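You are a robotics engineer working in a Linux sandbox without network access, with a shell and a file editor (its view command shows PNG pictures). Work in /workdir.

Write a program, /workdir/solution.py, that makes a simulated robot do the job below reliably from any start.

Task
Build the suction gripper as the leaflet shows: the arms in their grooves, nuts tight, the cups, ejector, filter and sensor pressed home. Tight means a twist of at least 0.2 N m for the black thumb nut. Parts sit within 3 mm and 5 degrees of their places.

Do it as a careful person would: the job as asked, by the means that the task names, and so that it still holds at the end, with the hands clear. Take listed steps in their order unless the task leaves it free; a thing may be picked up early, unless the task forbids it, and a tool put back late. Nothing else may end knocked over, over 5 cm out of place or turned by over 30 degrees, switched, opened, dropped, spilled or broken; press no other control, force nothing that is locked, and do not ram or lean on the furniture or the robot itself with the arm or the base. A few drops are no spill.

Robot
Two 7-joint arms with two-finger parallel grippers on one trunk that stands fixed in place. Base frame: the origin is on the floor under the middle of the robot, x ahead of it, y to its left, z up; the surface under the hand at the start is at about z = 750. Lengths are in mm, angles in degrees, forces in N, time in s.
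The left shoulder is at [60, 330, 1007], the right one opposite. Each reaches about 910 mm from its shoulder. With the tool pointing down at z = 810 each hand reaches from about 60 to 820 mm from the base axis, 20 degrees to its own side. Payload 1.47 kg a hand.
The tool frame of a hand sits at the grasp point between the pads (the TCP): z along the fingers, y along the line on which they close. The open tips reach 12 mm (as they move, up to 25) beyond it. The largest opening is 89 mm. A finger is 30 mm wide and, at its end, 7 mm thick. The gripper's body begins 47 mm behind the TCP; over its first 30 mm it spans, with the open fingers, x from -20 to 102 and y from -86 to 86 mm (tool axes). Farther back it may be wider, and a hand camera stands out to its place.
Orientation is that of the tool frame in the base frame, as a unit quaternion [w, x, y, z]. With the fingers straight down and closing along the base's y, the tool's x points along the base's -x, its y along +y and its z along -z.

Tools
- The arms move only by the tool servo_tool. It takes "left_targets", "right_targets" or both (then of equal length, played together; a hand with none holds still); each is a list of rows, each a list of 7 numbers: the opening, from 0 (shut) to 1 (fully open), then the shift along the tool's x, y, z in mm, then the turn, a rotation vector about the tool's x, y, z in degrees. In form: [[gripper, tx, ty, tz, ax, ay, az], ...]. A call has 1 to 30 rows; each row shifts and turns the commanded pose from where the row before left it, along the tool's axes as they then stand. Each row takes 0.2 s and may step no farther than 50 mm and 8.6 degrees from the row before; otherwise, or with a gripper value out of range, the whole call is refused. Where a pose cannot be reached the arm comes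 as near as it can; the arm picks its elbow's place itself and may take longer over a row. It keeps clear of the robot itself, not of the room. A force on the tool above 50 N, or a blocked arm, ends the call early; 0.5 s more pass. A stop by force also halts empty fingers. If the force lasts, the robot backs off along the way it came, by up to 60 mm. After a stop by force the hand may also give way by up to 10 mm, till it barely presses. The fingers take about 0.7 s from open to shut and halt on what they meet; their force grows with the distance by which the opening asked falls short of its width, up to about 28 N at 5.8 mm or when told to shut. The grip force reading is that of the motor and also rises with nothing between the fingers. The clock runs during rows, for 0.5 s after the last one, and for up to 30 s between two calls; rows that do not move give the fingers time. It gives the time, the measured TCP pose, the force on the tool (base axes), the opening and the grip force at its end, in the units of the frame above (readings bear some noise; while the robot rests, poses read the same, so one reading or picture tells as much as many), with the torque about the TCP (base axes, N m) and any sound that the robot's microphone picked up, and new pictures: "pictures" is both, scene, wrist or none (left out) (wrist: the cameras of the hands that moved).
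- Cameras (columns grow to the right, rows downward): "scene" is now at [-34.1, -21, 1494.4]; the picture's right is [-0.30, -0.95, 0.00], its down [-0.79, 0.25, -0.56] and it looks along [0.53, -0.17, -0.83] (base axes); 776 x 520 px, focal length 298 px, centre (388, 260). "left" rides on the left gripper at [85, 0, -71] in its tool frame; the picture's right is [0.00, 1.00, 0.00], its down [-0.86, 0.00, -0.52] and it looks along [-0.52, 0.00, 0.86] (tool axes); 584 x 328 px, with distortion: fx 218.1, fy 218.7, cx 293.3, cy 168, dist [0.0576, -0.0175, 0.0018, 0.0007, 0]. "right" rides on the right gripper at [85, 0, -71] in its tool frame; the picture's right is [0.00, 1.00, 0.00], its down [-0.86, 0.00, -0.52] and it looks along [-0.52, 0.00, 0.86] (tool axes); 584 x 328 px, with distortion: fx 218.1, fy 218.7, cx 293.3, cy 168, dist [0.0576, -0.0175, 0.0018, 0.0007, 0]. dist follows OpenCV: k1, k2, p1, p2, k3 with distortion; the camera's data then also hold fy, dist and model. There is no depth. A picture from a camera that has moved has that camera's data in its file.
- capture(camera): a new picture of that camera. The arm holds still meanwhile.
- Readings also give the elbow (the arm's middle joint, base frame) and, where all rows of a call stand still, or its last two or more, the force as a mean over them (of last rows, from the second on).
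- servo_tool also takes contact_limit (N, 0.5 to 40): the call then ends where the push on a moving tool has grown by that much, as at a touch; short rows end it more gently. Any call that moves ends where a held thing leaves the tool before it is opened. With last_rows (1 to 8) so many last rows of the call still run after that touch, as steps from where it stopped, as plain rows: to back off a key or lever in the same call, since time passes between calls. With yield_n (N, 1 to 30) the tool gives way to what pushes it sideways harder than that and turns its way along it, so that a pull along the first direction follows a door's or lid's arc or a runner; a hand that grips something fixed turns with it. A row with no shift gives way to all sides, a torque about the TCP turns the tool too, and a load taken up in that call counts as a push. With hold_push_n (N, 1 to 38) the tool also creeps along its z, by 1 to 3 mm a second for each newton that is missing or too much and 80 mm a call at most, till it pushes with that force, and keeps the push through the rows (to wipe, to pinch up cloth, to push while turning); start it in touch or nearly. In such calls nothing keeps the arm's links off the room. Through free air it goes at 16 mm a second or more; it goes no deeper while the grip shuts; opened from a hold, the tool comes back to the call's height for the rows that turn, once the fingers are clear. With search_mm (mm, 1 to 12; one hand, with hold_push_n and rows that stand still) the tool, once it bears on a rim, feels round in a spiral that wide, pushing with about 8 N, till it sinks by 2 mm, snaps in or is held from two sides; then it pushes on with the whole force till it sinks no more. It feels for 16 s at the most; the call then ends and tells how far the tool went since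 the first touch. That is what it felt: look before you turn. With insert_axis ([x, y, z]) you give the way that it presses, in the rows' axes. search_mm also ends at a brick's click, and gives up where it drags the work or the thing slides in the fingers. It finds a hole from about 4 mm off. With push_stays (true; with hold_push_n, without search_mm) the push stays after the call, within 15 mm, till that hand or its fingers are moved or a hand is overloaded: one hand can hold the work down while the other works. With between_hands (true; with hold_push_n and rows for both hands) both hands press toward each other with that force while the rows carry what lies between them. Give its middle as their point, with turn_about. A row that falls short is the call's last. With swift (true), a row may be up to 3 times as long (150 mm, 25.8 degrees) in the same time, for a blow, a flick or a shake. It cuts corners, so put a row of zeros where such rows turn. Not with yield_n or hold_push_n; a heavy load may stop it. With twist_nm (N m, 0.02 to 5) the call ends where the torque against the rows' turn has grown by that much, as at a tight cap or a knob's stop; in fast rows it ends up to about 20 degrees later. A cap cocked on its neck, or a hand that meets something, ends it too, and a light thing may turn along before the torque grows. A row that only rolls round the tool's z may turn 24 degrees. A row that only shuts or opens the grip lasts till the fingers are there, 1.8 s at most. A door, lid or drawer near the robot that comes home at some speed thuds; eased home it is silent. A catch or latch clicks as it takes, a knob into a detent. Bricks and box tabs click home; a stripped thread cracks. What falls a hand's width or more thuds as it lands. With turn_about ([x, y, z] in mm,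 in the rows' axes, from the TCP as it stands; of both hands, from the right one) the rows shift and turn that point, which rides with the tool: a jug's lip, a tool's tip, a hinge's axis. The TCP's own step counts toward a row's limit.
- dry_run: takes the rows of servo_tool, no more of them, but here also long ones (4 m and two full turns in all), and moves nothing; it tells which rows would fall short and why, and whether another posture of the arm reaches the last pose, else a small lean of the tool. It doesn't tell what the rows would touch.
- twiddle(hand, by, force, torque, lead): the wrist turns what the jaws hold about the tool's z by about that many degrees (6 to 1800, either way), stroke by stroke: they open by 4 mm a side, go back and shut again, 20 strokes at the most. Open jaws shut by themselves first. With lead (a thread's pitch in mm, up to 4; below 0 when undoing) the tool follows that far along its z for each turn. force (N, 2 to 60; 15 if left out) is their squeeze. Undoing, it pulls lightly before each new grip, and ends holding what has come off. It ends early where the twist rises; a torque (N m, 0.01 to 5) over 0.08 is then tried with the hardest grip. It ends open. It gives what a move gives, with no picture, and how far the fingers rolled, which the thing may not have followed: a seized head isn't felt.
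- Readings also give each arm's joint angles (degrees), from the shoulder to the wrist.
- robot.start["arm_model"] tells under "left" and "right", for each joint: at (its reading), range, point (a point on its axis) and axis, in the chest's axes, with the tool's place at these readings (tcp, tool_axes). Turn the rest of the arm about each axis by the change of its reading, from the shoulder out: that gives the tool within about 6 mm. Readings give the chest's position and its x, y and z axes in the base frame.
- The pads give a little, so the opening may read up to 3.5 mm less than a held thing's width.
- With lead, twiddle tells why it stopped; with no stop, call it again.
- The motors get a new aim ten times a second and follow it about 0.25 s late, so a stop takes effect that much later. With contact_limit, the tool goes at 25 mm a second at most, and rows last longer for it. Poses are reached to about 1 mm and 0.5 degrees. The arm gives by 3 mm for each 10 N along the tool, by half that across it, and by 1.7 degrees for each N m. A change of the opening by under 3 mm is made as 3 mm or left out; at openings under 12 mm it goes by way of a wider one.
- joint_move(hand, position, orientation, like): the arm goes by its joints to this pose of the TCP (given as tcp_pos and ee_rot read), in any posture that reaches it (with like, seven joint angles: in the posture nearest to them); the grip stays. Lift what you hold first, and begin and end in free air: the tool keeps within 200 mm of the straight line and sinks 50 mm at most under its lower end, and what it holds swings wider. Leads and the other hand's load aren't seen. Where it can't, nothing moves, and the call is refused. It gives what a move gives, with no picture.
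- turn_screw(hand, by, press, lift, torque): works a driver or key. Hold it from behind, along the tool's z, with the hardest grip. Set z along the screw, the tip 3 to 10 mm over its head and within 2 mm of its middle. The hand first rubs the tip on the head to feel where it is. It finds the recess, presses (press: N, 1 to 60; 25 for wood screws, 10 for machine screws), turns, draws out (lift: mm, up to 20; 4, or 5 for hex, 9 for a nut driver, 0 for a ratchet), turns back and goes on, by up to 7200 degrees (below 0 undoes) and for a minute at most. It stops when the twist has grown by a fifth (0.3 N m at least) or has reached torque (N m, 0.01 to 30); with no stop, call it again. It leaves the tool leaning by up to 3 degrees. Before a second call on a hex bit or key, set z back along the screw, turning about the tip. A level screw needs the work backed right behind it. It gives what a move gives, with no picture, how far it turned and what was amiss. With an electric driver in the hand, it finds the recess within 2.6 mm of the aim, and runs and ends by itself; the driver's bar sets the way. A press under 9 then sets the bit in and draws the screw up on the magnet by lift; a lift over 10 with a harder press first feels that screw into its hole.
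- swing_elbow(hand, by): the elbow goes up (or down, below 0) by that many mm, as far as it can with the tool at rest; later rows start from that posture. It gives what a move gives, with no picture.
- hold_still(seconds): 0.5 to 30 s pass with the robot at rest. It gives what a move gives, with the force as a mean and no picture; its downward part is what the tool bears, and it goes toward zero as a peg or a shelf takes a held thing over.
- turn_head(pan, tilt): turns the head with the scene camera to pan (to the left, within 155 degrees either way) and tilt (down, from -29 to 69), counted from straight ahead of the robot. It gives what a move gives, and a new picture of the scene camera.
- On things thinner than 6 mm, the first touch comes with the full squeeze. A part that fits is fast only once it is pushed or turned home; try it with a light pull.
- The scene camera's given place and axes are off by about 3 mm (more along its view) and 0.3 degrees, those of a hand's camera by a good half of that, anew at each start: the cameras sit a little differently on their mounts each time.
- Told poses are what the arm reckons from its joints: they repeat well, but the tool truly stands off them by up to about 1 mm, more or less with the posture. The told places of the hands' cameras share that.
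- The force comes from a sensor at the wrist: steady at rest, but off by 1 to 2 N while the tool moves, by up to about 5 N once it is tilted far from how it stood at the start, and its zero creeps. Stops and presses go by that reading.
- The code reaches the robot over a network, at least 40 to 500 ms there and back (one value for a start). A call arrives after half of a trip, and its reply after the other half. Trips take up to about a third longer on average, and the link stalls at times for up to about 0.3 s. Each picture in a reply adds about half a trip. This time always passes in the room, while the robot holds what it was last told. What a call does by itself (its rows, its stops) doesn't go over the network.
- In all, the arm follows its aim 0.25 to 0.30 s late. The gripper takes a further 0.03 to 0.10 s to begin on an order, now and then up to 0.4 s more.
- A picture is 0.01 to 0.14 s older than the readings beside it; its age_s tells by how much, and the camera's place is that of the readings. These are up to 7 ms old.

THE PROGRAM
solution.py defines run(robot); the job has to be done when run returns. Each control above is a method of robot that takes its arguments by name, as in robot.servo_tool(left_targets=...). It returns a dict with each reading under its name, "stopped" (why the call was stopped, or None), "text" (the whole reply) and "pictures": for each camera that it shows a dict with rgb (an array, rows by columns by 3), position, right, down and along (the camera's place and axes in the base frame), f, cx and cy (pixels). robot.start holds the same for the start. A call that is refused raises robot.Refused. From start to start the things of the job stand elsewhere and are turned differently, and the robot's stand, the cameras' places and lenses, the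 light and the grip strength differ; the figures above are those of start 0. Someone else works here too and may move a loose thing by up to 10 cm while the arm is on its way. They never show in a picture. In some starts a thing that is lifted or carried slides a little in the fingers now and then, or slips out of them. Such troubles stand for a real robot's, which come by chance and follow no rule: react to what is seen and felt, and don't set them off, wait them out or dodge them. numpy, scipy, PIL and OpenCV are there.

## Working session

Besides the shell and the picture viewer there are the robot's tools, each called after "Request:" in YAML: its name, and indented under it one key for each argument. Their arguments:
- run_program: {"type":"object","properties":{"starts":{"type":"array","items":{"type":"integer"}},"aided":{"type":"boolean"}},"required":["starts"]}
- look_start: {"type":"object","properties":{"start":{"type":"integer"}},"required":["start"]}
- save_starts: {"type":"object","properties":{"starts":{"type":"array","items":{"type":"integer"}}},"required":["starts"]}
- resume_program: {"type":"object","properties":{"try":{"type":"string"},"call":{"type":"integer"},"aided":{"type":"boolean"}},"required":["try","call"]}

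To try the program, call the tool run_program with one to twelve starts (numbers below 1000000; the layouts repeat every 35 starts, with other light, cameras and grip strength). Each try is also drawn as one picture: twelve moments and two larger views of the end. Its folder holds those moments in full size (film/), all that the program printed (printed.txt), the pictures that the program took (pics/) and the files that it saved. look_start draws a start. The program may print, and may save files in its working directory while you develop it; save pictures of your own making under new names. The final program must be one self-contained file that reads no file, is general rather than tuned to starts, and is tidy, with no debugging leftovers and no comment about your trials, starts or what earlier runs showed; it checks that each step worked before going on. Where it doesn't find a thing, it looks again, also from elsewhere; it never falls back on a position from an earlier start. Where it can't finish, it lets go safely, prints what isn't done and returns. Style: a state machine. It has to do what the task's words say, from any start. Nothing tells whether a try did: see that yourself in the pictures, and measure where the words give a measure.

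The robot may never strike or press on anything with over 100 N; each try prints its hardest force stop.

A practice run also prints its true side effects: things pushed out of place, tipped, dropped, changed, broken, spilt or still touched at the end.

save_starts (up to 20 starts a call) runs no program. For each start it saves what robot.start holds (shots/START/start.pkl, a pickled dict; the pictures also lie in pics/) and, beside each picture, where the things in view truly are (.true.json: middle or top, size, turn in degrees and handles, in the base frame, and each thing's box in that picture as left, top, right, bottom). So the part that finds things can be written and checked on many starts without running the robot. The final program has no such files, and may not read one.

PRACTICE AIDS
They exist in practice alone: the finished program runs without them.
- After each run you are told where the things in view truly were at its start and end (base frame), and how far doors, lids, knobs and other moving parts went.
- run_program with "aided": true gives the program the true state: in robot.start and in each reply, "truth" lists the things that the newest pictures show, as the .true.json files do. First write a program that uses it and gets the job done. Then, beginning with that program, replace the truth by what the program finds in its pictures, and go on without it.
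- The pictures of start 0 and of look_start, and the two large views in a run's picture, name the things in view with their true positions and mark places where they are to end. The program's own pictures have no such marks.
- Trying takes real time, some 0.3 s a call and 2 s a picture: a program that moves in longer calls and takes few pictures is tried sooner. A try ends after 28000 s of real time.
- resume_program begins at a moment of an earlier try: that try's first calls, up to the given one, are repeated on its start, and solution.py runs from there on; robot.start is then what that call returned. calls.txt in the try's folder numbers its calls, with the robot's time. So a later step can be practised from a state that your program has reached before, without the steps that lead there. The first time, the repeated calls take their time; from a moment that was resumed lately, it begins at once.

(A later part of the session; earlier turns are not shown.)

Request:
run_program:
  starts: [701,706,707,708,710,713,717,720,722,724,726,727]
  aided: true

```text
start 701: the program ran to its end; ended at 1594 s after 711 calls; force stops 0; side effects: none; picture: runs/020_start701/film.png
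truly, at the start (base frame, mm): long silver arm middle [717.0, 237.0, 780.0], turned -87.0 degrees; short black arm middle [655.0, 138.0, 788.0], turned -90.0 degrees; long silver arm middle [655.0, 76.0, 788.0], turned -90.0 degrees; black thumb nut middle [464.0, 27.0, 767.0], turned -28.0 degrees; blue bellows cup middle [769.0, -157.0, 774.0], turned 167.0 degrees; blue bellows cup middle [696.0, -305.0, 774.0], turned -36.0 degrees; black thumb nut middle [487.0, -37.0, 767.0], turned 2.0 degrees; orange flat cup middle [577.0, -505.0, 762.0], turned -2.0 degrees; orange flat cup middle [790.0, -469.0, 762.0], turned -166.0 degrees; black thumb nut middle [530.0, -187.0, 767.0], turned -154.0 degrees; blue bellows cup middle [717.0, -479.0, 774.0], turned -71.0 degrees; blue bellows cup middle [654.0, -366.0, 774.0], turned -3.0 degrees; red ejector middle [578.0, -311.0, 767.0], turned 65.0 degrees; white filter middle [423.0, -264.0, 761.0], turned 49.0 degrees; green vacuum sensor middle [502.0, -256.0, 770.0], turned -7.0 degrees; gripper body middle [640.0, -120.0, 805.0], turned -90.0 degrees
truly, at the end (base frame, mm): long silver arm middle [639.0, -232.0, 847.0], turned -90.0 degrees; short black arm middle [639.0, -120.0, 847.0], turned -90.0 degrees; long silver arm middle [640.0, -8.0, 847.0], turned -90.0 degrees; black thumb nut middle [640.0, -8.0, 848.0], turned -49.0 degrees; blue bellows cup middle [718.0, -8.0, 877.0], turned 171.0 degrees; blue bellows cup middle [562.0, -8.0, 877.0], turned -31.0 degrees; black thumb nut middle [639.0, -232.0, 848.0], turned -28.0 degrees; orange flat cup middle [589.0, -120.0, 874.0], turned -129.0 degrees; orange flat cup middle [689.0, -120.0, 873.0], turned -166.0 degrees; black thumb nut middle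 [640.0, -120.0, 848.0], turned -168.0 degrees; blue bellows cup middle [561.0, -232.0, 877.0], turned -67.0 degrees; blue bellows cup middle [717.0, -232.0, 877.0], turned -1.0 degrees; red ejector middle [666.0, -64.0, 849.0], turned -174.0 degrees; white filter middle [614.0, -64.0, 848.0], turned 143.0 degrees; green vacuum sensor middle [639.0, -176.0, 843.0], turned -116.0 degrees; white antistatic t-shirt middle [598.0, -620.0, 792.0], its own corners (two of the hem, then the upper outer ends) [[473.0, -627.0, 758.0], [618.0, -604.0, 751.0], [501.0, -726.0, 753.0], [516.0, -558.0, 751.0]], the middle of its top edge [725.0, -649.0, 763.0], 13% lying open
the body is not where it was.
The gripper is built.

start 706: the program ran to its end; ended at 1651 s after 659 calls; force stops 0; side effects: none; picture: runs/020_start706/film.png
truly, at the start (base frame, mm): long silver arm middle [728.0, 154.0, 788.0], turned -91.0 degrees; short black arm middle [705.0, 88.0, 788.0], turned -90.0 degrees; long silver arm middle [705.0, 26.0, 788.0], turned -90.0 degrees; black thumb nut middle [424.0, -87.0, 759.0], turned 52.0 degrees; blue bellows cup middle [839.0, -136.0, 766.0], turned 165.0 degrees; blue bellows cup middle [796.0, -233.0, 774.0], turned 20.0 degrees; black thumb nut middle [502.0, 75.0, 767.0], turned -97.0 degrees; orange flat cup middle [629.0, -420.0, 770.0], turned -49.0 degrees; orange flat cup middle [739.0, -427.0, 770.0], turned 52.0 degrees; black thumb nut middle [559.0, -165.0, 767.0], turned -39.0 degrees; blue bellows cup middle [692.0, -531.0, 774.0], turned 179.0 degrees; blue bellows cup middle [832.0, -552.0, 766.0], turned 178.0 degrees; red ejector middle [642.0, -333.0, 767.0], turned -63.0 degrees; white filter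 middle [462.0, -196.0, 761.0], turned 41.0 degrees; green vacuum sensor middle [432.0, -389.0, 762.0], turned 15.0 degrees; gripper body middle [690.0, -170.0, 805.0], turned -90.0 degrees
truly, at the end (base frame, mm): long silver arm middle [689.0, -58.0, 847.0], turned -90.0 degrees; short black arm middle [690.0, -170.0, 847.0], turned -90.0 degrees; long silver arm middle [689.0, -282.0, 847.0], turned -90.0 degrees; black thumb nut middle [690.0, -282.0, 848.0], turned 15.0 degrees; blue bellows cup middle [611.0, -58.0, 877.0], turned -100.0 degrees; blue bellows cup middle [767.0, -58.0, 877.0], turned -40.0 degrees; black thumb nut middle [690.0, -58.0, 848.0], turned -122.0 degrees; orange flat cup middle [740.0, -170.0, 874.0], turned -46.0 degrees; orange flat cup middle [640.0, -170.0, 874.0], turned 57.0 degrees; black thumb nut middle [690.0, -170.0, 848.0], turned -72.0 degrees; blue bellows cup middle [767.0, -282.0, 877.0], turned -165.0 degrees; blue bellows cup middle [611.0, -282.0, 877.0], turned 173.0 degrees; red ejector middle [716.0, -114.0, 849.0], turned -149.0 degrees; white filter middle [664.0, -114.0, 848.0], turned 141.0 degrees; green vacuum sensor middle [690.0, -226.0, 843.0], turned -162.0 degrees
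The gripper is built.

start 707: the program ran to its end; ended at 1546 s after 699 calls; force stops 0; side effects: none; picture: runs/020_start707/film.png
truly, at the start (base frame, mm): long silver arm middle [669.0, 299.0, 780.0], turned -88.0 degrees; short black arm middle [666.0, 241.0, 785.0], turned 101.0 degrees; long silver arm middle [711.0, 131.0, 788.0], turned 99.0 degrees; black thumb nut middle [457.0, 77.0, 767.0], turned -30.0 degrees; blue bellows cup middle [757.0, 35.0, 774.0], turned -141.0 degrees; blue bellows cup middle [748.0, -224.0, 774.0], turned -33.0 degrees; black thumb nut middle [452.0, -45.0, 767.0], turned 72.0 degrees; orange flat cup middle [680.0, -383.0, 770.0], turned 37.0 degrees; orange flat cup middle [801.0, -356.0, 762.0], turned 25.0 degrees; black thumb nut middle [433.0, 250.0, 763.0], turned 85.0 degrees; blue bellows cup middle [751.0, -436.0, 774.0], turned 71.0 degrees; blue bellows cup middle [617.0, -328.0, 774.0], turned -138.0 degrees; red ejector middle [590.0, -277.0, 767.0], turned 162.0 degrees; white filter middle [460.0, -401.0, 769.0], turned 148.0 degrees; green vacuum sensor middle [529.0, -117.0, 770.0], turned 29.0 degrees; gripper body middle [640.0, -70.0, 805.0], turned -90.0 degrees
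truly, at the end (base frame, mm): long silver arm middle [640.0, 42.0, 847.0], turned -90.0 degrees; short black arm middle [639.0, -70.0, 847.0], turned 90.0 degrees; long silver arm middle [639.0, -182.0, 847.0], turned 90.0 degrees; black thumb nut middle [640.0, -182.0, 848.0], turned -59.0 degrees; blue bellows cup middle [562.0, 42.0, 877.0], turned -152.0 degrees; blue bellows cup middle [718.0, 42.0, 877.0], turned -40.0 degrees; black thumb nut middle [640.0, -70.0, 848.0], turned 48.0 degrees; orange flat cup middle [589.0, -70.0, 873.0], turned 44.0 degrees; orange flat cup middle [689.0, -70.0, 874.0], turned 24.0 degrees; black thumb nut middle [640.0, 42.0, 848.0], turned -158.0 degrees; blue bellows cup middle [561.0, -182.0, 877.0], turned 80.0 degrees; blue bellows cup middle [717.0, -182.0, 877.0], turned -140.0 degrees; red ejector middle [666.0, -14.0, 849.0], turned -147.0 degrees; white filter middle [614.0, -14.0, 848.0], turned 128.0 degrees; green vacuum sensor middle [639.0, -126.0, 843.0], turned -110.0 degrees; white antistatic t-shirt middle [598.0, -571.0, 793.0], its own corners (two of the hem, then the upper outer ends) [[473.0, -577.0, 759.0], [618.0, -554.0, 752.0], [501.0, -676.0, 753.0], [516.0, -508.0, 751.0]], the middle of its top edge [725.0, -599.0, 763.0], 13% lying open
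The gripper is built.

start 708: the program ran to its end; ended at 2056 s after 866 calls; force stops 0; side effects: esd shirt was pushed out of place; sg cup5 is still touched; picture: runs/020_start708/film.png
truly, at the start (base frame, mm): long silver arm middle [655.0, 200.0, 788.0], turned -90.0 degrees; short black arm middle [655.0, 138.0, 788.0], turned -90.0 degrees; long silver arm middle [655.0, 76.0, 788.0], turned -90.0 degrees; black thumb nut middle [537.0, 142.0, 767.0], turned 74.0 degrees; blue bellows cup middle [792.0, -222.0, 766.0], turned 87.0 degrees; blue bellows cup middle [816.0, -130.0, 771.0], turned -38.0 degrees; black thumb nut middle [478.0, -60.0, 767.0], turned -131.0 degrees; orange flat cup middle [740.0, -429.0, 770.0], turned -166.0 degrees; orange flat cup middle [625.0, -362.0, 770.0], turned 120.0 degrees; black thumb nut middle [477.0, 107.0, 767.0], turned 5.0 degrees; blue bellows cup middle [567.0, -395.0, 774.0], turned 10.0 degrees; blue bellows cup middle [646.0, -477.0, 774.0], turned 163.0 degrees; red ejector middle [752.0, -309.0, 767.0], turned 11.0 degrees; white filter middle [499.0, -266.0, 769.0], turned 0.0 degrees; green vacuum sensor middle [493.0, -362.0, 770.0], turned 97.0 degrees; gripper body middle [640.0, -120.0, 805.0], turned -90.0 degrees
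truly, at the end (base frame, mm): long silver arm middle [640.0, -8.0, 847.0], turned -90.0 degrees; short black arm middle [639.0, -120.0, 847.0], turned -90.0 degrees; long silver arm middle [640.0, -232.0, 847.0], turned -90.0 degrees; black thumb nut middle [640.0, -8.0, 848.0], turned 37.0 degrees; blue bellows cup middle [561.0, -8.0, 877.0], turned -34.0 degrees; blue bellows cup middle [718.0, -8.0, 877.0], turned 115.0 degrees; black thumb nut middle [640.0, -120.0, 848.0], turned -149.0 degrees; orange flat cup middle [702.0, -320.0, 770.0], turned 126.0 degrees; black thumb nut middle [640.0, -232.0, 848.0], turned -25.0 degrees; blue bellows cup middle [718.0, -232.0, 877.0], turned 17.0 degrees; blue bellows cup middle [410.0, -1.0, 821.0], turned 59.0 degrees; red ejector middle [388.0, -212.0, 759.0], turned 0.0 degrees; white filter middle [500.0, -264.0, 769.0], turned 64.0 degrees; green vacuum sensor middle [477.0, -365.0, 770.0], turned -172.0 degrees; white antistatic t-shirt middle [507.0, -164.0, 802.0], its own corners (two of the hem, then the upper outer ends) [[636.0, -341.0, 770.0], [594.0, -220.0, 839.0], [563.0, -146.0, 759.0], [576.0, -234.0, 854.0]], the middle of its top edge [368.0, -121.0, 752.0], 16% lying open; gripper kitting board middle [610.0, -120.0, 760.0], turned -90.0 degrees
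the right hand was held back.
the right hand was held back.
the body is not where it was.
the body is not where it was.
the body is not where it was.
the body is not where it was.
the body is not where it was.
the body is not where it was.
the body is not where it was.
dict(_logged.pic);pic['rgb']=cv2.imencode('.png',np.ascontiguousarray(pic['rgb']))[1];d['picture']=pic
  File "solution.py", line 2048, in look
    picture = self.link.call('capture', camera=self.hand.side)['pictures'][self.hand.side]
              ~~~~~~~~~~~~~~^^^^^^^^^^^^^^^^^^^^^^^^^^^^^^^^^^
  File "solution.py", line 2577, in _logged
    if t>OPT.get('sim_limit',3300) or time.time()-_t0>OPT.get('real_limit',6600): raise TimeoutError('debug limit')
                                                                                  ^^^^^^^^^^^^^^^^^^^^^^^^^^^^^^^^^
TimeoutError: debug limit

start 710: the program ran to its end; ended at 1577 s after 705 calls; force stops 0; side effects: none; picture: runs/020_start710/film.png
truly, at the start (base frame, mm): long silver arm middle [723.0, 297.0, 780.0], turned -84.0 degrees; short black arm middle [693.0, 224.0, 782.0], turned -67.0 degrees; long silver arm middle [789.0, -120.0, 772.0], turned 1.0 degrees; black thumb nut middle [526.0, 71.0, 767.0], turned 57.0 degrees; blue bellows cup middle [763.0, -253.0, 774.0], turned 43.0 degrees; blue bellows cup middle [624.0, -254.0, 774.0], turned 165.0 degrees; black thumb nut middle [455.0, -72.0, 767.0], turned -174.0 degrees; orange flat cup middle [582.0, -342.0, 770.0], turned 83.0 degrees; orange flat cup middle [655.0, -332.0, 770.0], turned -90.0 degrees; black thumb nut middle [533.0, 193.0, 767.0], turned 63.0 degrees; blue bellows cup middle [789.0, -350.0, 766.0], turned 43.0 degrees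; blue bellows cup middle [667.0, -425.0, 774.0], turned 114.0 degrees; red ejector middle [551.0, -128.0, 767.0], turned 55.0 degrees; white filter middle [394.0, -377.0, 761.0], turned -139.0 degrees; green vacuum sensor middle [474.0, -221.0, 770.0], turned -64.0 degrees; gripper body middle [640.0, -70.0, 805.0], turned -90.0 degrees
truly, at the end (base frame, mm): long silver arm middle [639.0, 42.0, 847.0], turned -90.0 degrees; short black arm middle [640.0, -70.0, 847.0], turned -90.0 degrees; long silver arm middle [641.0, -182.0, 847.0], turned -90.0 degrees; black thumb nut middle [640.0, -182.0, 848.0], turned 33.0 degrees; blue bellows cup middle [717.0, 42.0, 877.0], turned 44.0 degrees; blue bellows cup middle [561.0, 42.0, 877.0], turned 170.0 degrees; black thumb nut middle [640.0, -70.0, 848.0], turned 158.0 degrees; orange flat cup middle [590.0, -70.0, 873.0], turned 84.0 degrees; orange flat cup middle [690.0, -70.0, 874.0], turned -85.0 degrees; black thumb nut middle [639.0, 42.0, 848.0], turned 32.0 degrees; blue bellows cup middle [719.0, -182.0, 877.0], turned 45.0 degrees; blue bellows cup middle [562.0, -182.0, 877.0], turned 122.0 degrees; red ejector middle [666.0, -14.0, 849.0], turned 170.0 degrees; white filter middle [614.0, -14.0, 848.0], turned -165.0 degrees; green vacuum sensor middle [640.0, -126.0, 843.0], turned -62.0 degrees; white antistatic t-shirt middle [598.0, -571.0, 793.0], its own corners (two of the hem, then the upper outer ends) [[473.0, -577.0, 759.0], [618.0, -554.0, 752.0], [501.0, -676.0, 753.0], [516.0, -508.0, 751.0]], the middle of its top edge [725.0, -599.0, 763.0], 13% lying open
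The gripper is built.

start 713: the program ran to its end; ended at 1835 s after 840 calls; force stops 0; side effects: none; picture: runs/020_start713/film.png
truly, at the start (base frame, mm): long silver arm middle [655.0, 250.0, 788.0], turned -90.0 degrees; short black arm middle [662.0, 150.0, 779.0], turned 87.0 degrees; long silver arm middle [655.0, 126.0, 788.0], turned -90.0 degrees; black thumb nut middle [531.0, 75.0, 767.0], turned 162.0 degrees; blue bellows cup middle [745.0, -27.0, 774.0], turned -173.0 degrees; blue bellows cup middle [705.0, -253.0, 774.0], turned -142.0 degrees; black thumb nut middle [386.0, 191.0, 759.0], turned -106.0 degrees; orange flat cup middle [782.0, -382.0, 762.0], turned 95.0 degrees; orange flat cup middle [602.0, -412.0, 770.0], turned -139.0 degrees; black thumb nut middle [473.0, 123.0, 767.0], turned 9.0 degrees; blue bellows cup middle [708.0, -340.0, 774.0], turned 82.0 degrees; blue bellows cup middle [764.0, -318.0, 774.0], turned -164.0 degrees; red ejector middle [598.0, -297.0, 767.0], turned -42.0 degrees; white filter middle [474.0, -146.0, 769.0], turned -32.0 degrees; green vacuum sensor middle [534.0, -289.0, 770.0], turned 108.0 degrees; gripper body middle [640.0, -70.0, 805.0], turned -90.0 degrees
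truly, at the end (base frame, mm): long silver arm middle [641.0, 42.0, 847.0], turned -90.0 degrees; short black arm middle [640.0, -70.0, 847.0], turned -90.0 degrees; long silver arm middle [639.0, -182.0, 847.0], turned -90.0 degrees; black thumb nut middle [640.0, -70.0, 848.0], turned 144.0 degrees; blue bellows cup middle [562.0, 41.0, 877.0], turned -108.0 degrees; blue bellows cup middle [719.0, 42.0, 877.0], turned -163.0 degrees; black thumb nut middle [640.0, 42.0, 848.0], turned -142.0 degrees; orange flat cup middle [690.0, -70.0, 874.0], turned 21.0 degrees; orange flat cup middle [590.0, -70.0, 874.0], turned -140.0 degrees; black thumb nut middle [640.0, -182.0, 848.0], turned -14.0 degrees; blue bellows cup middle [561.0, -182.0, 877.0], turned 88.0 degrees; blue bellows cup middle [717.0, -183.0, 877.0], turned 139.0 degrees; red ejector middle [666.0, -14.0, 849.0], turned -173.0 degrees; white filter middle [614.0, -14.0, 848.0], turned -115.0 degrees; green vacuum sensor middle [640.0, -126.0, 843.0], turned 42.0 degrees; white antistatic t-shirt middle [598.0, -571.0, 793.0], its own corners (two of the hem, then the upper outer ends) [[473.0, -577.0, 759.0], [618.0, -554.0, 752.0], [501.0, -676.0, 753.0], [516.0, -508.0, 751.0]], the middle of its top edge [725.0, -599.0, 763.0], 13% lying open
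the short arm is not in the fingers.
the right hand was held back.
the right arm was stopped on its way: stopped (right hand): the held thing left the tool; the commanded pose is now the measured one.
the right arm was stopped on its way: stopped (right hand): the held thing left the tool; the commanded pose is now the measured one.
The gripper is built.

start 717: the program ran to its end; ended at 1784 s after 733 calls; force stops 0; side effects: none; picture: runs/020_start717/film.png
truly, at the start (base frame, mm): long silver arm middle [655.0, 200.0, 788.0], turned -90.0 degrees; short black arm middle [733.0, 155.0, 784.0], turned -96.0 degrees; long silver arm middle [541.0, 16.0, 780.0], turned -180.0 degrees; black thumb nut middle [291.0, 40.0, 759.0], turned -157.0 degrees; blue bellows cup middle [793.0, -23.0, 766.0], turned -30.0 degrees; blue bellows cup middle [610.0, -346.0, 774.0], turned -17.0 degrees; black thumb nut middle [367.0, -139.0, 759.0], turned -118.0 degrees; orange flat cup middle [660.0, -395.0, 770.0], turned 179.0 degrees; orange flat cup middle [775.0, -507.0, 762.0], turned 75.0 degrees; black thumb nut middle [478.0, 2.0, 767.0], turned -93.0 degrees; blue bellows cup middle [564.0, -488.0, 774.0], turned -19.0 degrees; blue bellows cup middle [689.0, -474.0, 774.0], turned 89.0 degrees; red ejector middle [733.0, -226.0, 767.0], turned 47.0 degrees; white filter middle [475.0, -109.0, 769.0], turned 100.0 degrees; green vacuum sensor middle [428.0, -207.0, 762.0], turned -141.0 degrees; gripper body middle [640.0, -120.0, 805.0], turned -90.0 degrees
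truly, at the end (base frame, mm): long silver arm middle [640.0, -232.0, 847.0], turned -90.0 degrees; short black arm middle [639.0, -120.0, 847.0], turned -90.0 degrees; long silver arm middle [640.0, -8.0, 847.0], turned 90.0 degrees; black thumb nut middle [640.0, -8.0, 848.0], turned -174.0 degrees; blue bellows cup middle [718.0, -8.0, 877.0], turned -105.0 degrees; blue bellows cup middle [562.0, -7.0, 877.0], turned -20.0 degrees; black thumb nut middle [640.0, -120.0, 848.0], turned -154.0 degrees; orange flat cup middle [689.0, -120.0, 874.0], turned -173.0 degrees; orange flat cup middle [589.0, -120.0, 874.0], turned 127.0 degrees; black thumb nut middle [639.0, -232.0, 848.0], turned -118.0 degrees; blue bellows cup middle [562.0, -232.0, 877.0], turned -19.0 degrees; blue bellows cup middle [718.0, -231.0, 877.0], turned 92.0 degrees; red ejector middle [666.0, -64.0, 849.0], turned -155.0 degrees; white filter middle [614.0, -64.0, 848.0], turned 135.0 degrees; green vacuum sensor middle [640.0, -176.0, 843.0], turned -63.0 degrees; white antistatic t-shirt middle [598.0, -621.0, 793.0], its own corners (two of the hem, then the upper outer ends) [[473.0, -627.0, 759.0], [618.0, -604.0, 752.0], [501.0, -726.0, 753.0], [516.0, -558.0, 751.0]], the middle of its top edge [725.0, -649.0, 763.0], 13% lying open
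the thumb nut is not in the fingers.
the orange cup has turned in the fingers.
The gripper is built.

start 720: the program ran to its end; ended at 1948 s after 839 calls; force stops 0; side effects: none; picture: runs/020_start720/film.png
truly, at the start (base frame, mm): long silver arm middle [769.0, 248.0, 780.0], turned -88.0 degrees; short black arm middle [705.0, 138.0, 788.0], turned -90.0 degrees; long silver arm middle [705.0, 76.0, 788.0], turned -90.0 degrees; black thumb nut middle [557.0, -117.0, 767.0], turned -136.0 degrees; blue bellows cup middle [807.0, -229.0, 774.0], turned 67.0 degrees; blue bellows cup middle [746.0, -333.0, 774.0], turned 107.0 degrees; black thumb nut middle [396.0, 32.0, 759.0], turned 71.0 degrees; orange flat cup middle [811.0, -367.0, 770.0], turned -103.0 degrees; orange flat cup middle [666.0, -375.0, 770.0], turned 20.0 degrees; black thumb nut middle [423.0, -132.0, 759.0], turned -20.0 degrees; blue bellows cup middle [787.0, -482.0, 774.0], turned -19.0 degrees; blue bellows cup middle [815.0, -425.0, 774.0], turned 145.0 degrees; red ejector middle [595.0, -186.0, 767.0], turned 76.0 degrees; white filter middle [568.0, -415.0, 769.0], turned -104.0 degrees; green vacuum sensor middle [450.0, -281.0, 762.0], turned 52.0 degrees; white antistatic t-shirt middle [648.0, -621.0, 793.0], its own corners (two of the hem, then the upper outer ends) [[523.0, -627.0, 759.0], [668.0, -604.0, 752.0], [551.0, -726.0, 753.0], [566.0, -558.0, 751.0]], the middle of its top edge [775.0, -649.0, 763.0], 13% lying open
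truly, at the end (base frame, mm): long silver arm middle [690.0, -8.0, 847.0], turned -90.0 degrees; short black arm middle [690.0, -120.0, 847.0], turned -90.0 degrees; long silver arm middle [690.0, -232.0, 847.0], turned -90.0 degrees; black thumb nut middle [690.0, -232.0, 848.0], turned -168.0 degrees; blue bellows cup middle [768.0, -8.0, 877.0], turned -7.0 degrees; blue bellows cup middle [612.0, -9.0, 877.0], turned 125.0 degrees; black thumb nut middle [690.0, -8.0, 848.0], turned 39.0 degrees; orange flat cup middle [740.0, -120.0, 874.0], turned -103.0 degrees; orange flat cup middle [640.0, -120.0, 874.0], turned 17.0 degrees; black thumb nut middle [690.0, -120.0, 848.0], turned -55.0 degrees; blue bellows cup middle [612.0, -232.0, 877.0], turned -19.0 degrees; blue bellows cup middle [768.0, -232.0, 877.0], turned 149.0 degrees; red ejector middle [716.0, -64.0, 849.0], turned -158.0 degrees; white filter middle [664.0, -64.0, 848.0], turned 110.0 degrees; green vacuum sensor middle [690.0, -176.0, 843.0], turned -98.0 degrees
the left hand was held back.
the left hand was held back.
joint_move was refused: it found no way there; nothing moved.
The gripper is built.

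start 722: the program ran to its end; ended at 1706 s after 627 calls; force stops 0; side effects: none; picture: runs/020_start722/film.png
truly, at the start (base frame, mm): long silver arm middle [655.0, 150.0, 788.0], turned -90.0 degrees; short black arm middle [655.0, 88.0, 788.0], turned -90.0 degrees; long silver arm middle [655.0, 26.0, 788.0], turned -90.0 degrees; black thumb nut middle [485.0, -159.0, 767.0], turned -7.0 degrees; blue bellows cup middle [798.0, -313.0, 766.0], turned 98.0 degrees; blue bellows cup middle [760.0, -234.0, 774.0], turned -10.0 degrees; black thumb nut middle [528.0, 47.0, 767.0], turned -179.0 degrees; orange flat cup middle [759.0, -558.0, 762.0], turned 73.0 degrees; orange flat cup middle [632.0, -519.0, 770.0], turned 170.0 degrees; black thumb nut middle [380.0, -122.0, 759.0], turned -164.0 degrees; blue bellows cup middle [690.0, -482.0, 774.0], turned -106.0 degrees; blue bellows cup middle [599.0, -445.0, 774.0], turned 66.0 degrees; red ejector middle [548.0, -177.0, 767.0], turned -1.0 degrees; white filter middle [538.0, -534.0, 769.0], turned -66.0 degrees; green vacuum sensor middle [486.0, -375.0, 770.0], turned 179.0 degrees; gripper body middle [640.0, -170.0, 805.0], turned -90.0 degrees
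truly, at the end (base frame, mm): long silver arm middle [639.0, -58.0, 847.0], turned -90.0 degrees; short black arm middle [640.0, -170.0, 847.0], turned -90.0 degrees; long silver arm middle [640.0, -282.0, 847.0], turned -90.0 degrees; black thumb nut middle [640.0, -170.0, 848.0], turned -34.0 degrees; blue bellows cup middle [561.0, -58.0, 877.0], turned 99.0 degrees; blue bellows cup middle [717.0, -58.0, 877.0], turned 25.0 degrees; black thumb nut middle [640.0, -58.0, 848.0], turned 150.0 degrees; orange flat cup middle [590.0, -170.0, 874.0], turned 73.0 degrees; orange flat cup middle [690.0, -170.0, 873.0], turned 172.0 degrees; black thumb nut middle [640.0, -282.0, 848.0], turned 164.0 degrees; blue bellows cup middle [561.0, -280.0, 877.0], turned -108.0 degrees; blue bellows cup middle [718.0, -283.0, 877.0], turned 66.0 degrees; red ejector middle [666.0, -114.0, 849.0], turned -173.0 degrees; white filter middle [614.0, -114.0, 848.0], turned 145.0 degrees; green vacuum sensor middle [640.0, -226.0, 843.0], turned 130.0 degrees; white antistatic t-shirt middle [598.0, -671.0, 793.0], its own corners (two of the hem, then the upper outer ends) [[473.0, -677.0, 759.0], [618.0, -654.0, 752.0], [501.0, -776.0, 753.0], [516.0, -608.0, 751.0]], the middle of its top edge [725.0, -699.0, 763.0], 13% lying open
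The gripper is built.

start 724: the program ran to its end; ended at 1493 s after 708 calls; force stops 0; side effects: none; picture: runs/020_start724/film.png
truly, at the start (base frame, mm): long silver arm middle [686.0, 233.0, 780.0], turned -100.0 degrees; short black arm middle [740.0, 130.0, 784.0], turned -101.0 degrees; long silver arm middle [655.0, 76.0, 788.0], turned -90.0 degrees; black thumb nut middle [458.0, 178.0, 767.0], turned -121.0 degrees; blue bellows cup middle [739.0, -20.0, 774.0], turned 158.0 degrees; blue bellows cup middle [803.0, -346.0, 766.0], turned -8.0 degrees; black thumb nut middle [333.0, -1.0, 759.0], turned 98.0 degrees; orange flat cup middle [653.0, -471.0, 770.0], turned -107.0 degrees; orange flat cup middle [584.0, -359.0, 770.0], turned 92.0 degrees; black thumb nut middle [464.0, -137.0, 767.0], turned -87.0 degrees; blue bellows cup middle [790.0, -490.0, 766.0], turned -41.0 degrees; blue bellows cup middle [596.0, -485.0, 774.0], turned -96.0 degrees; red ejector middle [739.0, -270.0, 767.0], turned 4.0 degrees; white filter middle [381.0, -364.0, 761.0], turned 41.0 degrees; green vacuum sensor middle [469.0, -442.0, 770.0], turned 73.0 degrees; gripper body middle [640.0, -120.0, 805.0], turned -90.0 degrees
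truly, at the end (base frame, mm): long silver arm middle [641.0, -232.0, 847.0], turned -90.0 degrees; short black arm middle [639.0, -120.0, 847.0], turned -90.0 degrees; long silver arm middle [639.0, -8.0, 847.0], turned -90.0 degrees; black thumb nut middle [640.0, -8.0, 848.0], turned -146.0 degrees; blue bellows cup middle [717.0, -8.0, 877.0], turned 65.0 degrees; blue bellows cup middle [561.0, -8.0, 877.0], turned -5.0 degrees; black thumb nut middle [640.0, -232.0, 848.0], turned 61.0 degrees; orange flat cup middle [589.0, -120.0, 873.0], turned -104.0 degrees; orange flat cup middle [689.0, -120.0, 873.0], turned 90.0 degrees; black thumb nut middle [640.0, -120.0, 848.0], turned -117.0 degrees; blue bellows cup middle [562.0, -233.0, 877.0], turned -40.0 degrees; blue bellows cup middle [719.0, -232.0, 877.0], turned -88.0 degrees; red ejector middle [666.0, -64.0, 849.0], turned 157.0 degrees; white filter middle [614.0, -64.0, 848.0], turned 110.0 degrees; green vacuum sensor middle [640.0, -176.0, 843.0], turned -59.0 degrees; white antistatic t-shirt middle [598.0, -621.0, 793.0], its own corners (two of the hem, then the upper outer ends) [[473.0, -627.0, 759.0], [618.0, -604.0, 752.0], [501.0, -726.0, 753.0], [516.0, -558.0, 751.0]], the middle of its top edge [725.0, -649.0, 763.0], 13% lying open
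joint_move was refused: it found no way there; nothing moved.
The gripper is built.

start 726: the program ran to its end; ended at 1612 s after 742 calls; force stops 0; side effects: none; picture: runs/020_start726/film.png
truly, at the start (base frame, mm): long silver arm middle [655.0, 250.0, 788.0], turned -90.0 degrees; short black arm middle [655.0, 188.0, 788.0], turned -90.0 degrees; long silver arm middle [655.0, 126.0, 788.0], turned -90.0 degrees; black thumb nut middle [478.0, 112.0, 767.0], turned 50.0 degrees; blue bellows cup middle [664.0, -291.0, 774.0], turned -50.0 degrees; blue bellows cup middle [790.0, -13.0, 766.0], turned 91.0 degrees; black thumb nut middle [505.0, 235.0, 767.0], turned 141.0 degrees; orange flat cup middle [584.0, -310.0, 770.0], turned -1.0 degrees; orange flat cup middle [773.0, -460.0, 762.0], turned -49.0 degrees; black thumb nut middle [493.0, 42.0, 767.0], turned 8.0 degrees; blue bellows cup middle [696.0, -424.0, 774.0], turned 142.0 degrees; blue bellows cup middle [634.0, -405.0, 774.0], turned -33.0 degrees; red ejector middle [656.0, -239.0, 767.0], turned 158.0 degrees; white filter middle [521.0, -121.0, 769.0], turned 4.0 degrees; green vacuum sensor middle [441.0, -225.0, 762.0], turned 12.0 degrees; gripper body middle [640.0, -70.0, 805.0], turned -90.0 degrees
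truly, at the end (base frame, mm): long silver arm middle [640.0, 42.0, 847.0], turned -90.0 degrees; short black arm middle [639.0, -70.0, 847.0], turned -90.0 degrees; long silver arm middle [639.0, -182.0, 847.0], turned -90.0 degrees; black thumb nut middle [640.0, -182.0, 848.0], turned 14.0 degrees; blue bellows cup middle [718.0, 42.0, 877.0], turned -42.0 degrees; blue bellows cup middle [562.0, 42.0, 877.0], turned -111.0 degrees; black thumb nut middle [640.0, 42.0, 848.0], turned 115.0 degrees; orange flat cup middle [689.0, -70.0, 874.0], turned 0.0 degrees; orange flat cup middle [589.0, -70.0, 874.0], turned 38.0 degrees; black thumb nut middle [640.0, -70.0, 848.0], turned -17.0 degrees; blue bellows cup middle [561.0, -182.0, 877.0], turned 145.0 degrees; blue bellows cup middle [717.0, -182.0, 877.0], turned -34.0 degrees; red ejector middle [666.0, -14.0, 849.0], turned -138.0 degrees; white filter middle [614.0, -14.0, 847.0], turned 132.0 degrees; green vacuum sensor middle [640.0, -126.0, 843.0], turned 163.0 degrees; white antistatic t-shirt middle [598.0, -571.0, 793.0], its own corners (two of the hem, then the upper outer ends) [[473.0, -577.0, 759.0], [618.0, -554.0, 752.0], [501.0, -676.0, 753.0], [516.0, -508.0, 751.0]], the middle of its top edge [725.0, -599.0, 763.0], 13% lying open
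the blue cup is not in the fingers.
The gripper is built.

start 727: the program ran to its end; ended at 1798 s after 681 calls; force stops 0; side effects: none; picture: runs/020_start727/film.png
truly, at the start (base frame, mm): long silver arm middle [655.0, 200.0, 788.0], turned -90.0 degrees; short black arm middle [671.0, 178.0, 780.0], turned 94.0 degrees; long silver arm middle [655.0, 76.0, 788.0], turned -90.0 degrees; black thumb nut middle [531.0, 182.0, 767.0], turned 73.0 degrees; blue bellows cup middle [814.0, -326.0, 766.0], turned -6.0 degrees; blue bellows cup middle [754.0, -162.0, 774.0], turned 157.0 degrees; black thumb nut middle [428.0, -76.0, 759.0], turned -33.0 degrees; orange flat cup middle [695.0, -357.0, 770.0], turned -40.0 degrees; orange flat cup middle [759.0, -470.0, 770.0], turned -87.0 degrees; black thumb nut middle [429.0, 155.0, 759.0], turned -143.0 degrees; blue bellows cup middle [595.0, -361.0, 774.0], turned -21.0 degrees; blue bellows cup middle [708.0, -460.0, 774.0], turned -172.0 degrees; red ejector middle [736.0, -260.0, 767.0], turned 46.0 degrees; white filter middle [460.0, -319.0, 769.0], turned -116.0 degrees; green vacuum sensor middle [553.0, -416.0, 770.0], turned -59.0 degrees; white antistatic t-shirt middle [598.0, -621.0, 793.0], its own corners (two of the hem, then the upper outer ends) [[473.0, -627.0, 759.0], [618.0, -604.0, 752.0], [501.0, -726.0, 753.0], [516.0, -558.0, 751.0]], the middle of its top edge [725.0, -649.0, 763.0], 13% lying open
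truly, at the end (base frame, mm): long silver arm middle [640.0, -8.0, 847.0], turned -90.0 degrees; short black arm middle [640.0, -120.0, 847.0], turned 90.0 degrees; long silver arm middle [639.0, -232.0, 847.0], turned -90.0 degrees; black thumb nut middle [640.0, -8.0, 848.0], turned 42.0 degrees; blue bellows cup middle [562.0, -9.0, 877.0], turned -6.0 degrees; blue bellows cup middle [718.0, -8.0, 877.0], turned 57.0 degrees; black thumb nut middle [640.0, -120.0, 848.0], turned -59.0 degrees; orange flat cup middle [690.0, -121.0, 873.0], turned -41.0 degrees; orange flat cup middle [590.0, -120.0, 874.0], turned -80.0 degrees; black thumb nut middle [640.0, -232.0, 848.0], turned -149.0 degrees; blue bellows cup middle [717.0, -232.0, 877.0], turned -22.0 degrees; blue bellows cup middle [561.0, -232.0, 877.0], turned -166.0 degrees; red ejector middle [666.0, -64.0, 849.0], turned -171.0 degrees; white filter middle [614.0, -64.0, 848.0], turned 57.0 degrees; green vacuum sensor middle [640.0, -176.0, 843.0], turned -62.0 degrees; white antistatic t-shirt middle [598.0, -621.0, 793.0], its own corners (two of the hem, then the upper outer ends) [[473.0, -627.0, 759.0], [618.0, -604.0, 752.0], [501.0, -726.0, 753.0], [516.0, -558.0, 751.0]], the middle of its top edge [725.0, -649.0, 763.0], 13% lying open
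The gripper is built.
```

```bash
cd /workdir; cat tmp/lg.sh; ls runs/020_start708 | head -60; grep -n "PRINT\|^.*pick " runs/020_start708/log.txt | cut -c1-220 | tail -50
```

```text
#!/bin/bash
# lg.sh run from to : compact log
sed -n "$2,$3p" /workdir/runs/$1/log.txt | grep -v "follow_body True\|detect missing \[\]" | sed -e 's/  */ /g; s/\[ /[/g; s/ ([0-9.]*s)//; s/ real=[0-9]* cpu=[0-9]*//; s/stopped in row \([0-9]*\) ([a-z]* hand): /@\1 /; s/servo //' | cut -c1-${4:-210}
calls.txt
film
film.png
log.txt
looks.pkl
pics
printed.txt
solution.py
state_121.pkl
state_140.pkl
state_167.pkl
state_197.pkl
state_214.pkl
state_23.pkl
state_247.pkl
state_266.pkl
state_299.pkl
state_318.pkl
state_340.pkl
state_379.pkl
state_400.pkl
state_42.pkl
state_436.pkl
state_474.pkl
state_492.pkl
state_512.pkl
state_542.pkl
state_564.pkl
state_593.pkl
state_612.pkl
state_62.pkl
state_638.pkl
state_662.pkl
state_689.pkl
state_711.pkl
state_737.pkl
state_758.pkl
state_785.pkl
state_807.pkl
state_834.pkl
state_856.pkl
state_91.pkl
295:      pick thumb nut [537.3 143.2 768. ] -> left nut stages 1: left c4.1 lean 0 alpha 0 roll 0 open 49 at [537.3 143.2 790.5] (0.3s)
366:PRINT The left nut is in place. 
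368:      pick thumb nut [477.8 107.8 768.1] -> right nut stages 1: right c7.6 lean 0 alpha 0 roll 0 open 49 at [477.8 107.8 790.5] (0.6s)
376:      pick thumb nut [477.6 108.2 768. ] -> right nut stages 1: right c4.7 lean 0 alpha 0 roll 0 open 49 at [477.6 108.2 790.4] (0.3s)
451:PRINT The right nut is in place. 
453:      pick thumb nut [479.1 -59.3 767.9] -> middle nut stages 1: right c5.0 lean 0 alpha 0 roll 0 open 49 at [479.1 -59.3 790.3] (0.7s)
460:      pick thumb nut [479.1 -58.9 767.9] -> middle nut stages 1: right c3.1 lean 0 alpha 0 roll 0 open 49 at [479.1 -58.9 790.3] (0.2s)
536:PRINT The middle nut is in place. 
538:      pick blue cup [ 820.3 -130.4  769.2] -> far cup of the left arm stages 3: right c47.8 lean 32 alpha 150 roll -13 open 52 at [ 810.4 -142.   799.2] (7.3s)
545:      pick blue cup [ 817.2 -128.2  771.3] -> far cup of the left arm stages 3: right c50.1 lean 27 alpha 150 roll -22 open 52 at [ 808.9 -139.2  801.9] (0.3s)
550:      pick blue cup [ 817.2 -128.6  771.1] -> far cup of the left arm stages 3: right c47.6 lean 33 alpha 150 roll -23 open 52 at [ 808.5 -142.2  800.6] (0.3s)
575:      pick blue cup [410.    0.  763.3] -> far cup of the left arm stages 2: right c22.1 lean 53 alpha 30 roll -6 open 52 at [411.8 -20.7 783.2] (2.0s)
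581:      pick blue cup [430.    4.9 763.7] -> far cup of the left arm stages 2: right c24.5 lean 54 alpha 30 roll 6 open 52 at [431.3  -9.4 784.3] (0.3s)
586:      pick blue cup [429.7   4.9 763.6] -> far cup of the left arm stages 2: right c23.6 lean 54 alpha 30 roll 6 open 52 at [431.1  -9.3 784.2] (0.3s)
687:PRINT The far cup of the left arm is in place. 
689:      pick blue cup [ 390.  -320.   766.4] -> near cup of the left arm stages 1: right c8.3 lean 0 alpha 0 roll 0 open 52 at [ 390.  -320.   788.4] (1.1s)
696:      pick blue cup [ 390.8 -320.5  766.3] -> near cup of the left arm stages 1: right c5.8 lean 0 alpha 0 roll 0 open 52 at [ 390.8 -320.5  788.3] (0.5s)
760:PRINT The near cup of the left arm is in place. 
762:      pick blue cup [ 567.8 -394.1  774.3] -> far cup of the right arm stages 1: right c6.5 lean 1 alpha 0 roll -0 open 52 at [ 568.1 -394.3  799.3] (0.8s)
769:      pick blue cup [ 568.6 -393.9  774. ] -> far cup of the right arm stages 1: right c4.3 lean 0 alpha 0 roll 0 open 52 at [ 568.6 -393.9  799. ] (0.3s)
835:PRINT The far cup of the right arm is in place. 
837:      pick blue cup [ 647.9 -475.7  773.9] -> near cup of the right arm stages 1: right c5.7 lean 0 alpha 0 roll -0 open 52 at [ 648.  -475.7  795.9] (0.9s)
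844:      pick blue cup [ 647.5 -476.1  774.2] -> near cup of the right arm stages 1: right c3.6 lean 0 alpha 0 roll 0 open 52 at [ 647.5 -476.1  796.2] (0.3s)
851:PRINT the right hand was held back. 
867:      pick blue cup [ 674.1 -553.4  763.3] -> near cup of the right arm stages 3: right c50.9 lean 23 alpha 90 roll 22 open 37 at [ 691.5 -553.7  785.7] (4.8s)
874:      pick blue cup [ 674.4 -552.3  763.3] -> near cup of the right arm stages 3: right c48.7 lean 23 alpha 90 roll 22 open 37 at [ 692.4 -551.4  785.3] (0.1s)
899:      pick blue cup [410.    0.  763.3] -> near cup of the right arm stages 1: right c20.4 lean 53 alpha 30 roll 6 open 52 at [392.9  11.9 783.2] (0.8s)
905:      pick blue cup [410.1 -21.5 763.6] -> near cup of the right arm stages 1: right c19.5 lean 54 alpha 30 roll 6 open 52 at [399.8  -3.1 783.1] (0.3s)
910:      pick blue cup [409.3 -19.4 764.8] -> near cup of the right arm stages 1: right c17.4 lean 53 alpha 30 roll 6 open 52 at [400.4  -3.2 782.9] (0.3s)
927:PRINT the body is not where it was. 
976:      pick blue cup [414.8   1.4 767.8] -> near cup of the right arm stages 2: right c24.5 lean 48 alpha 45 roll 0 open 52 at [393.9   6.9 784.3] (2.0s)
983:      pick blue cup [415.2   2.1 766.3] -> near cup of the right arm stages 2: right c17.6 lean 55 alpha 30 roll 6 open 52 at [398.1  10.6 783.7] (0.3s)
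1000:PRINT the body is not where it was. 
1046:      pick blue cup [412.4   0.1 765.2] -> near cup of the right arm stages 1: right c7.5 lean 0 alpha 0 roll 0 open 52 at [412.4   0.1 787.2] (1.0s)
1053:      pick blue cup [412.8  -0.1 766.2] -> near cup of the right arm stages 1: right c4.5 lean 0 alpha 0 roll 0 open 52 at [412.8  -0.1 788.2] (0.4s)
1069:PRINT the body is not where it was. 
1118:      pick blue cup [410.1  -0.5 765.6] -> near cup of the right arm stages 1: right c7.5 lean 0 alpha 0 roll 0 open 52 at [410.1  -0.5 787.6] (1.0s)
1126:      pick blue cup [409.8  -0.5 766.4] -> near cup of the right arm stages 1: right c4.7 lean 0 alpha 0 roll 0 open 52 at [409.8  -0.5 788.4] (0.5s)
1142:PRINT the body is not where it was. 
1189:      pick blue cup [409.2   0.3 765.4] -> near cup of the right arm stages 1: right c7.9 lean 0 alpha 0 roll 0 open 52 at [409.1   0.3 787.4] (1.0s)
1196:      pick blue cup [409.6   0.5 766.4] -> near cup of the right arm stages 1: right c4.9 lean 0 alpha 0 roll 0 open 52 at [409.6   0.5 788.4] (0.5s)
1212:PRINT the body is not where it was. 
1258:      pick blue cup [409.9  -3.2 765.8] -> near cup of the right arm stages 1: right c6.1 lean 0 alpha 0 roll 0 open 52 at [409.9  -3.2 787.8] (1.0s)
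1265:      pick blue cup [410.6  -2.6 765.7] -> near cup of the right arm stages 1: right c4.9 lean 0 alpha 0 roll 0 open 52 at [410.6  -2.6 787.7] (0.4s)
1282:PRINT the body is not where it was. 
1329:      pick blue cup [409.4  -1.1 765.9] -> near cup of the right arm stages 1: right c6.8 lean 0 alpha 0 roll -0 open 52 at [409.5  -1.1 787.9] (0.9s)
1336:      pick blue cup [411.    0.6 766.4] -> near cup of the right arm stages 1: right c5.1 lean 0 alpha 0 roll 0 open 52 at [411.    0.6 788.4] (0.4s)
1353:PRINT the body is not where it was. 
1400:      pick blue cup [410.   -1.5 765.5] -> near cup of the right arm stages 1: right c7.0 lean 0 alpha 0 roll 0 open 52 at [410.   -1.5 787.5] (1.1s)
1407:      pick blue cup [411.4   0.2 766.4] -> near cup of the right arm stages 1: right c5.4 lean 1 alpha 0 roll -0 open 52 at [411.2   0.1 788.4] (0.5s)
```

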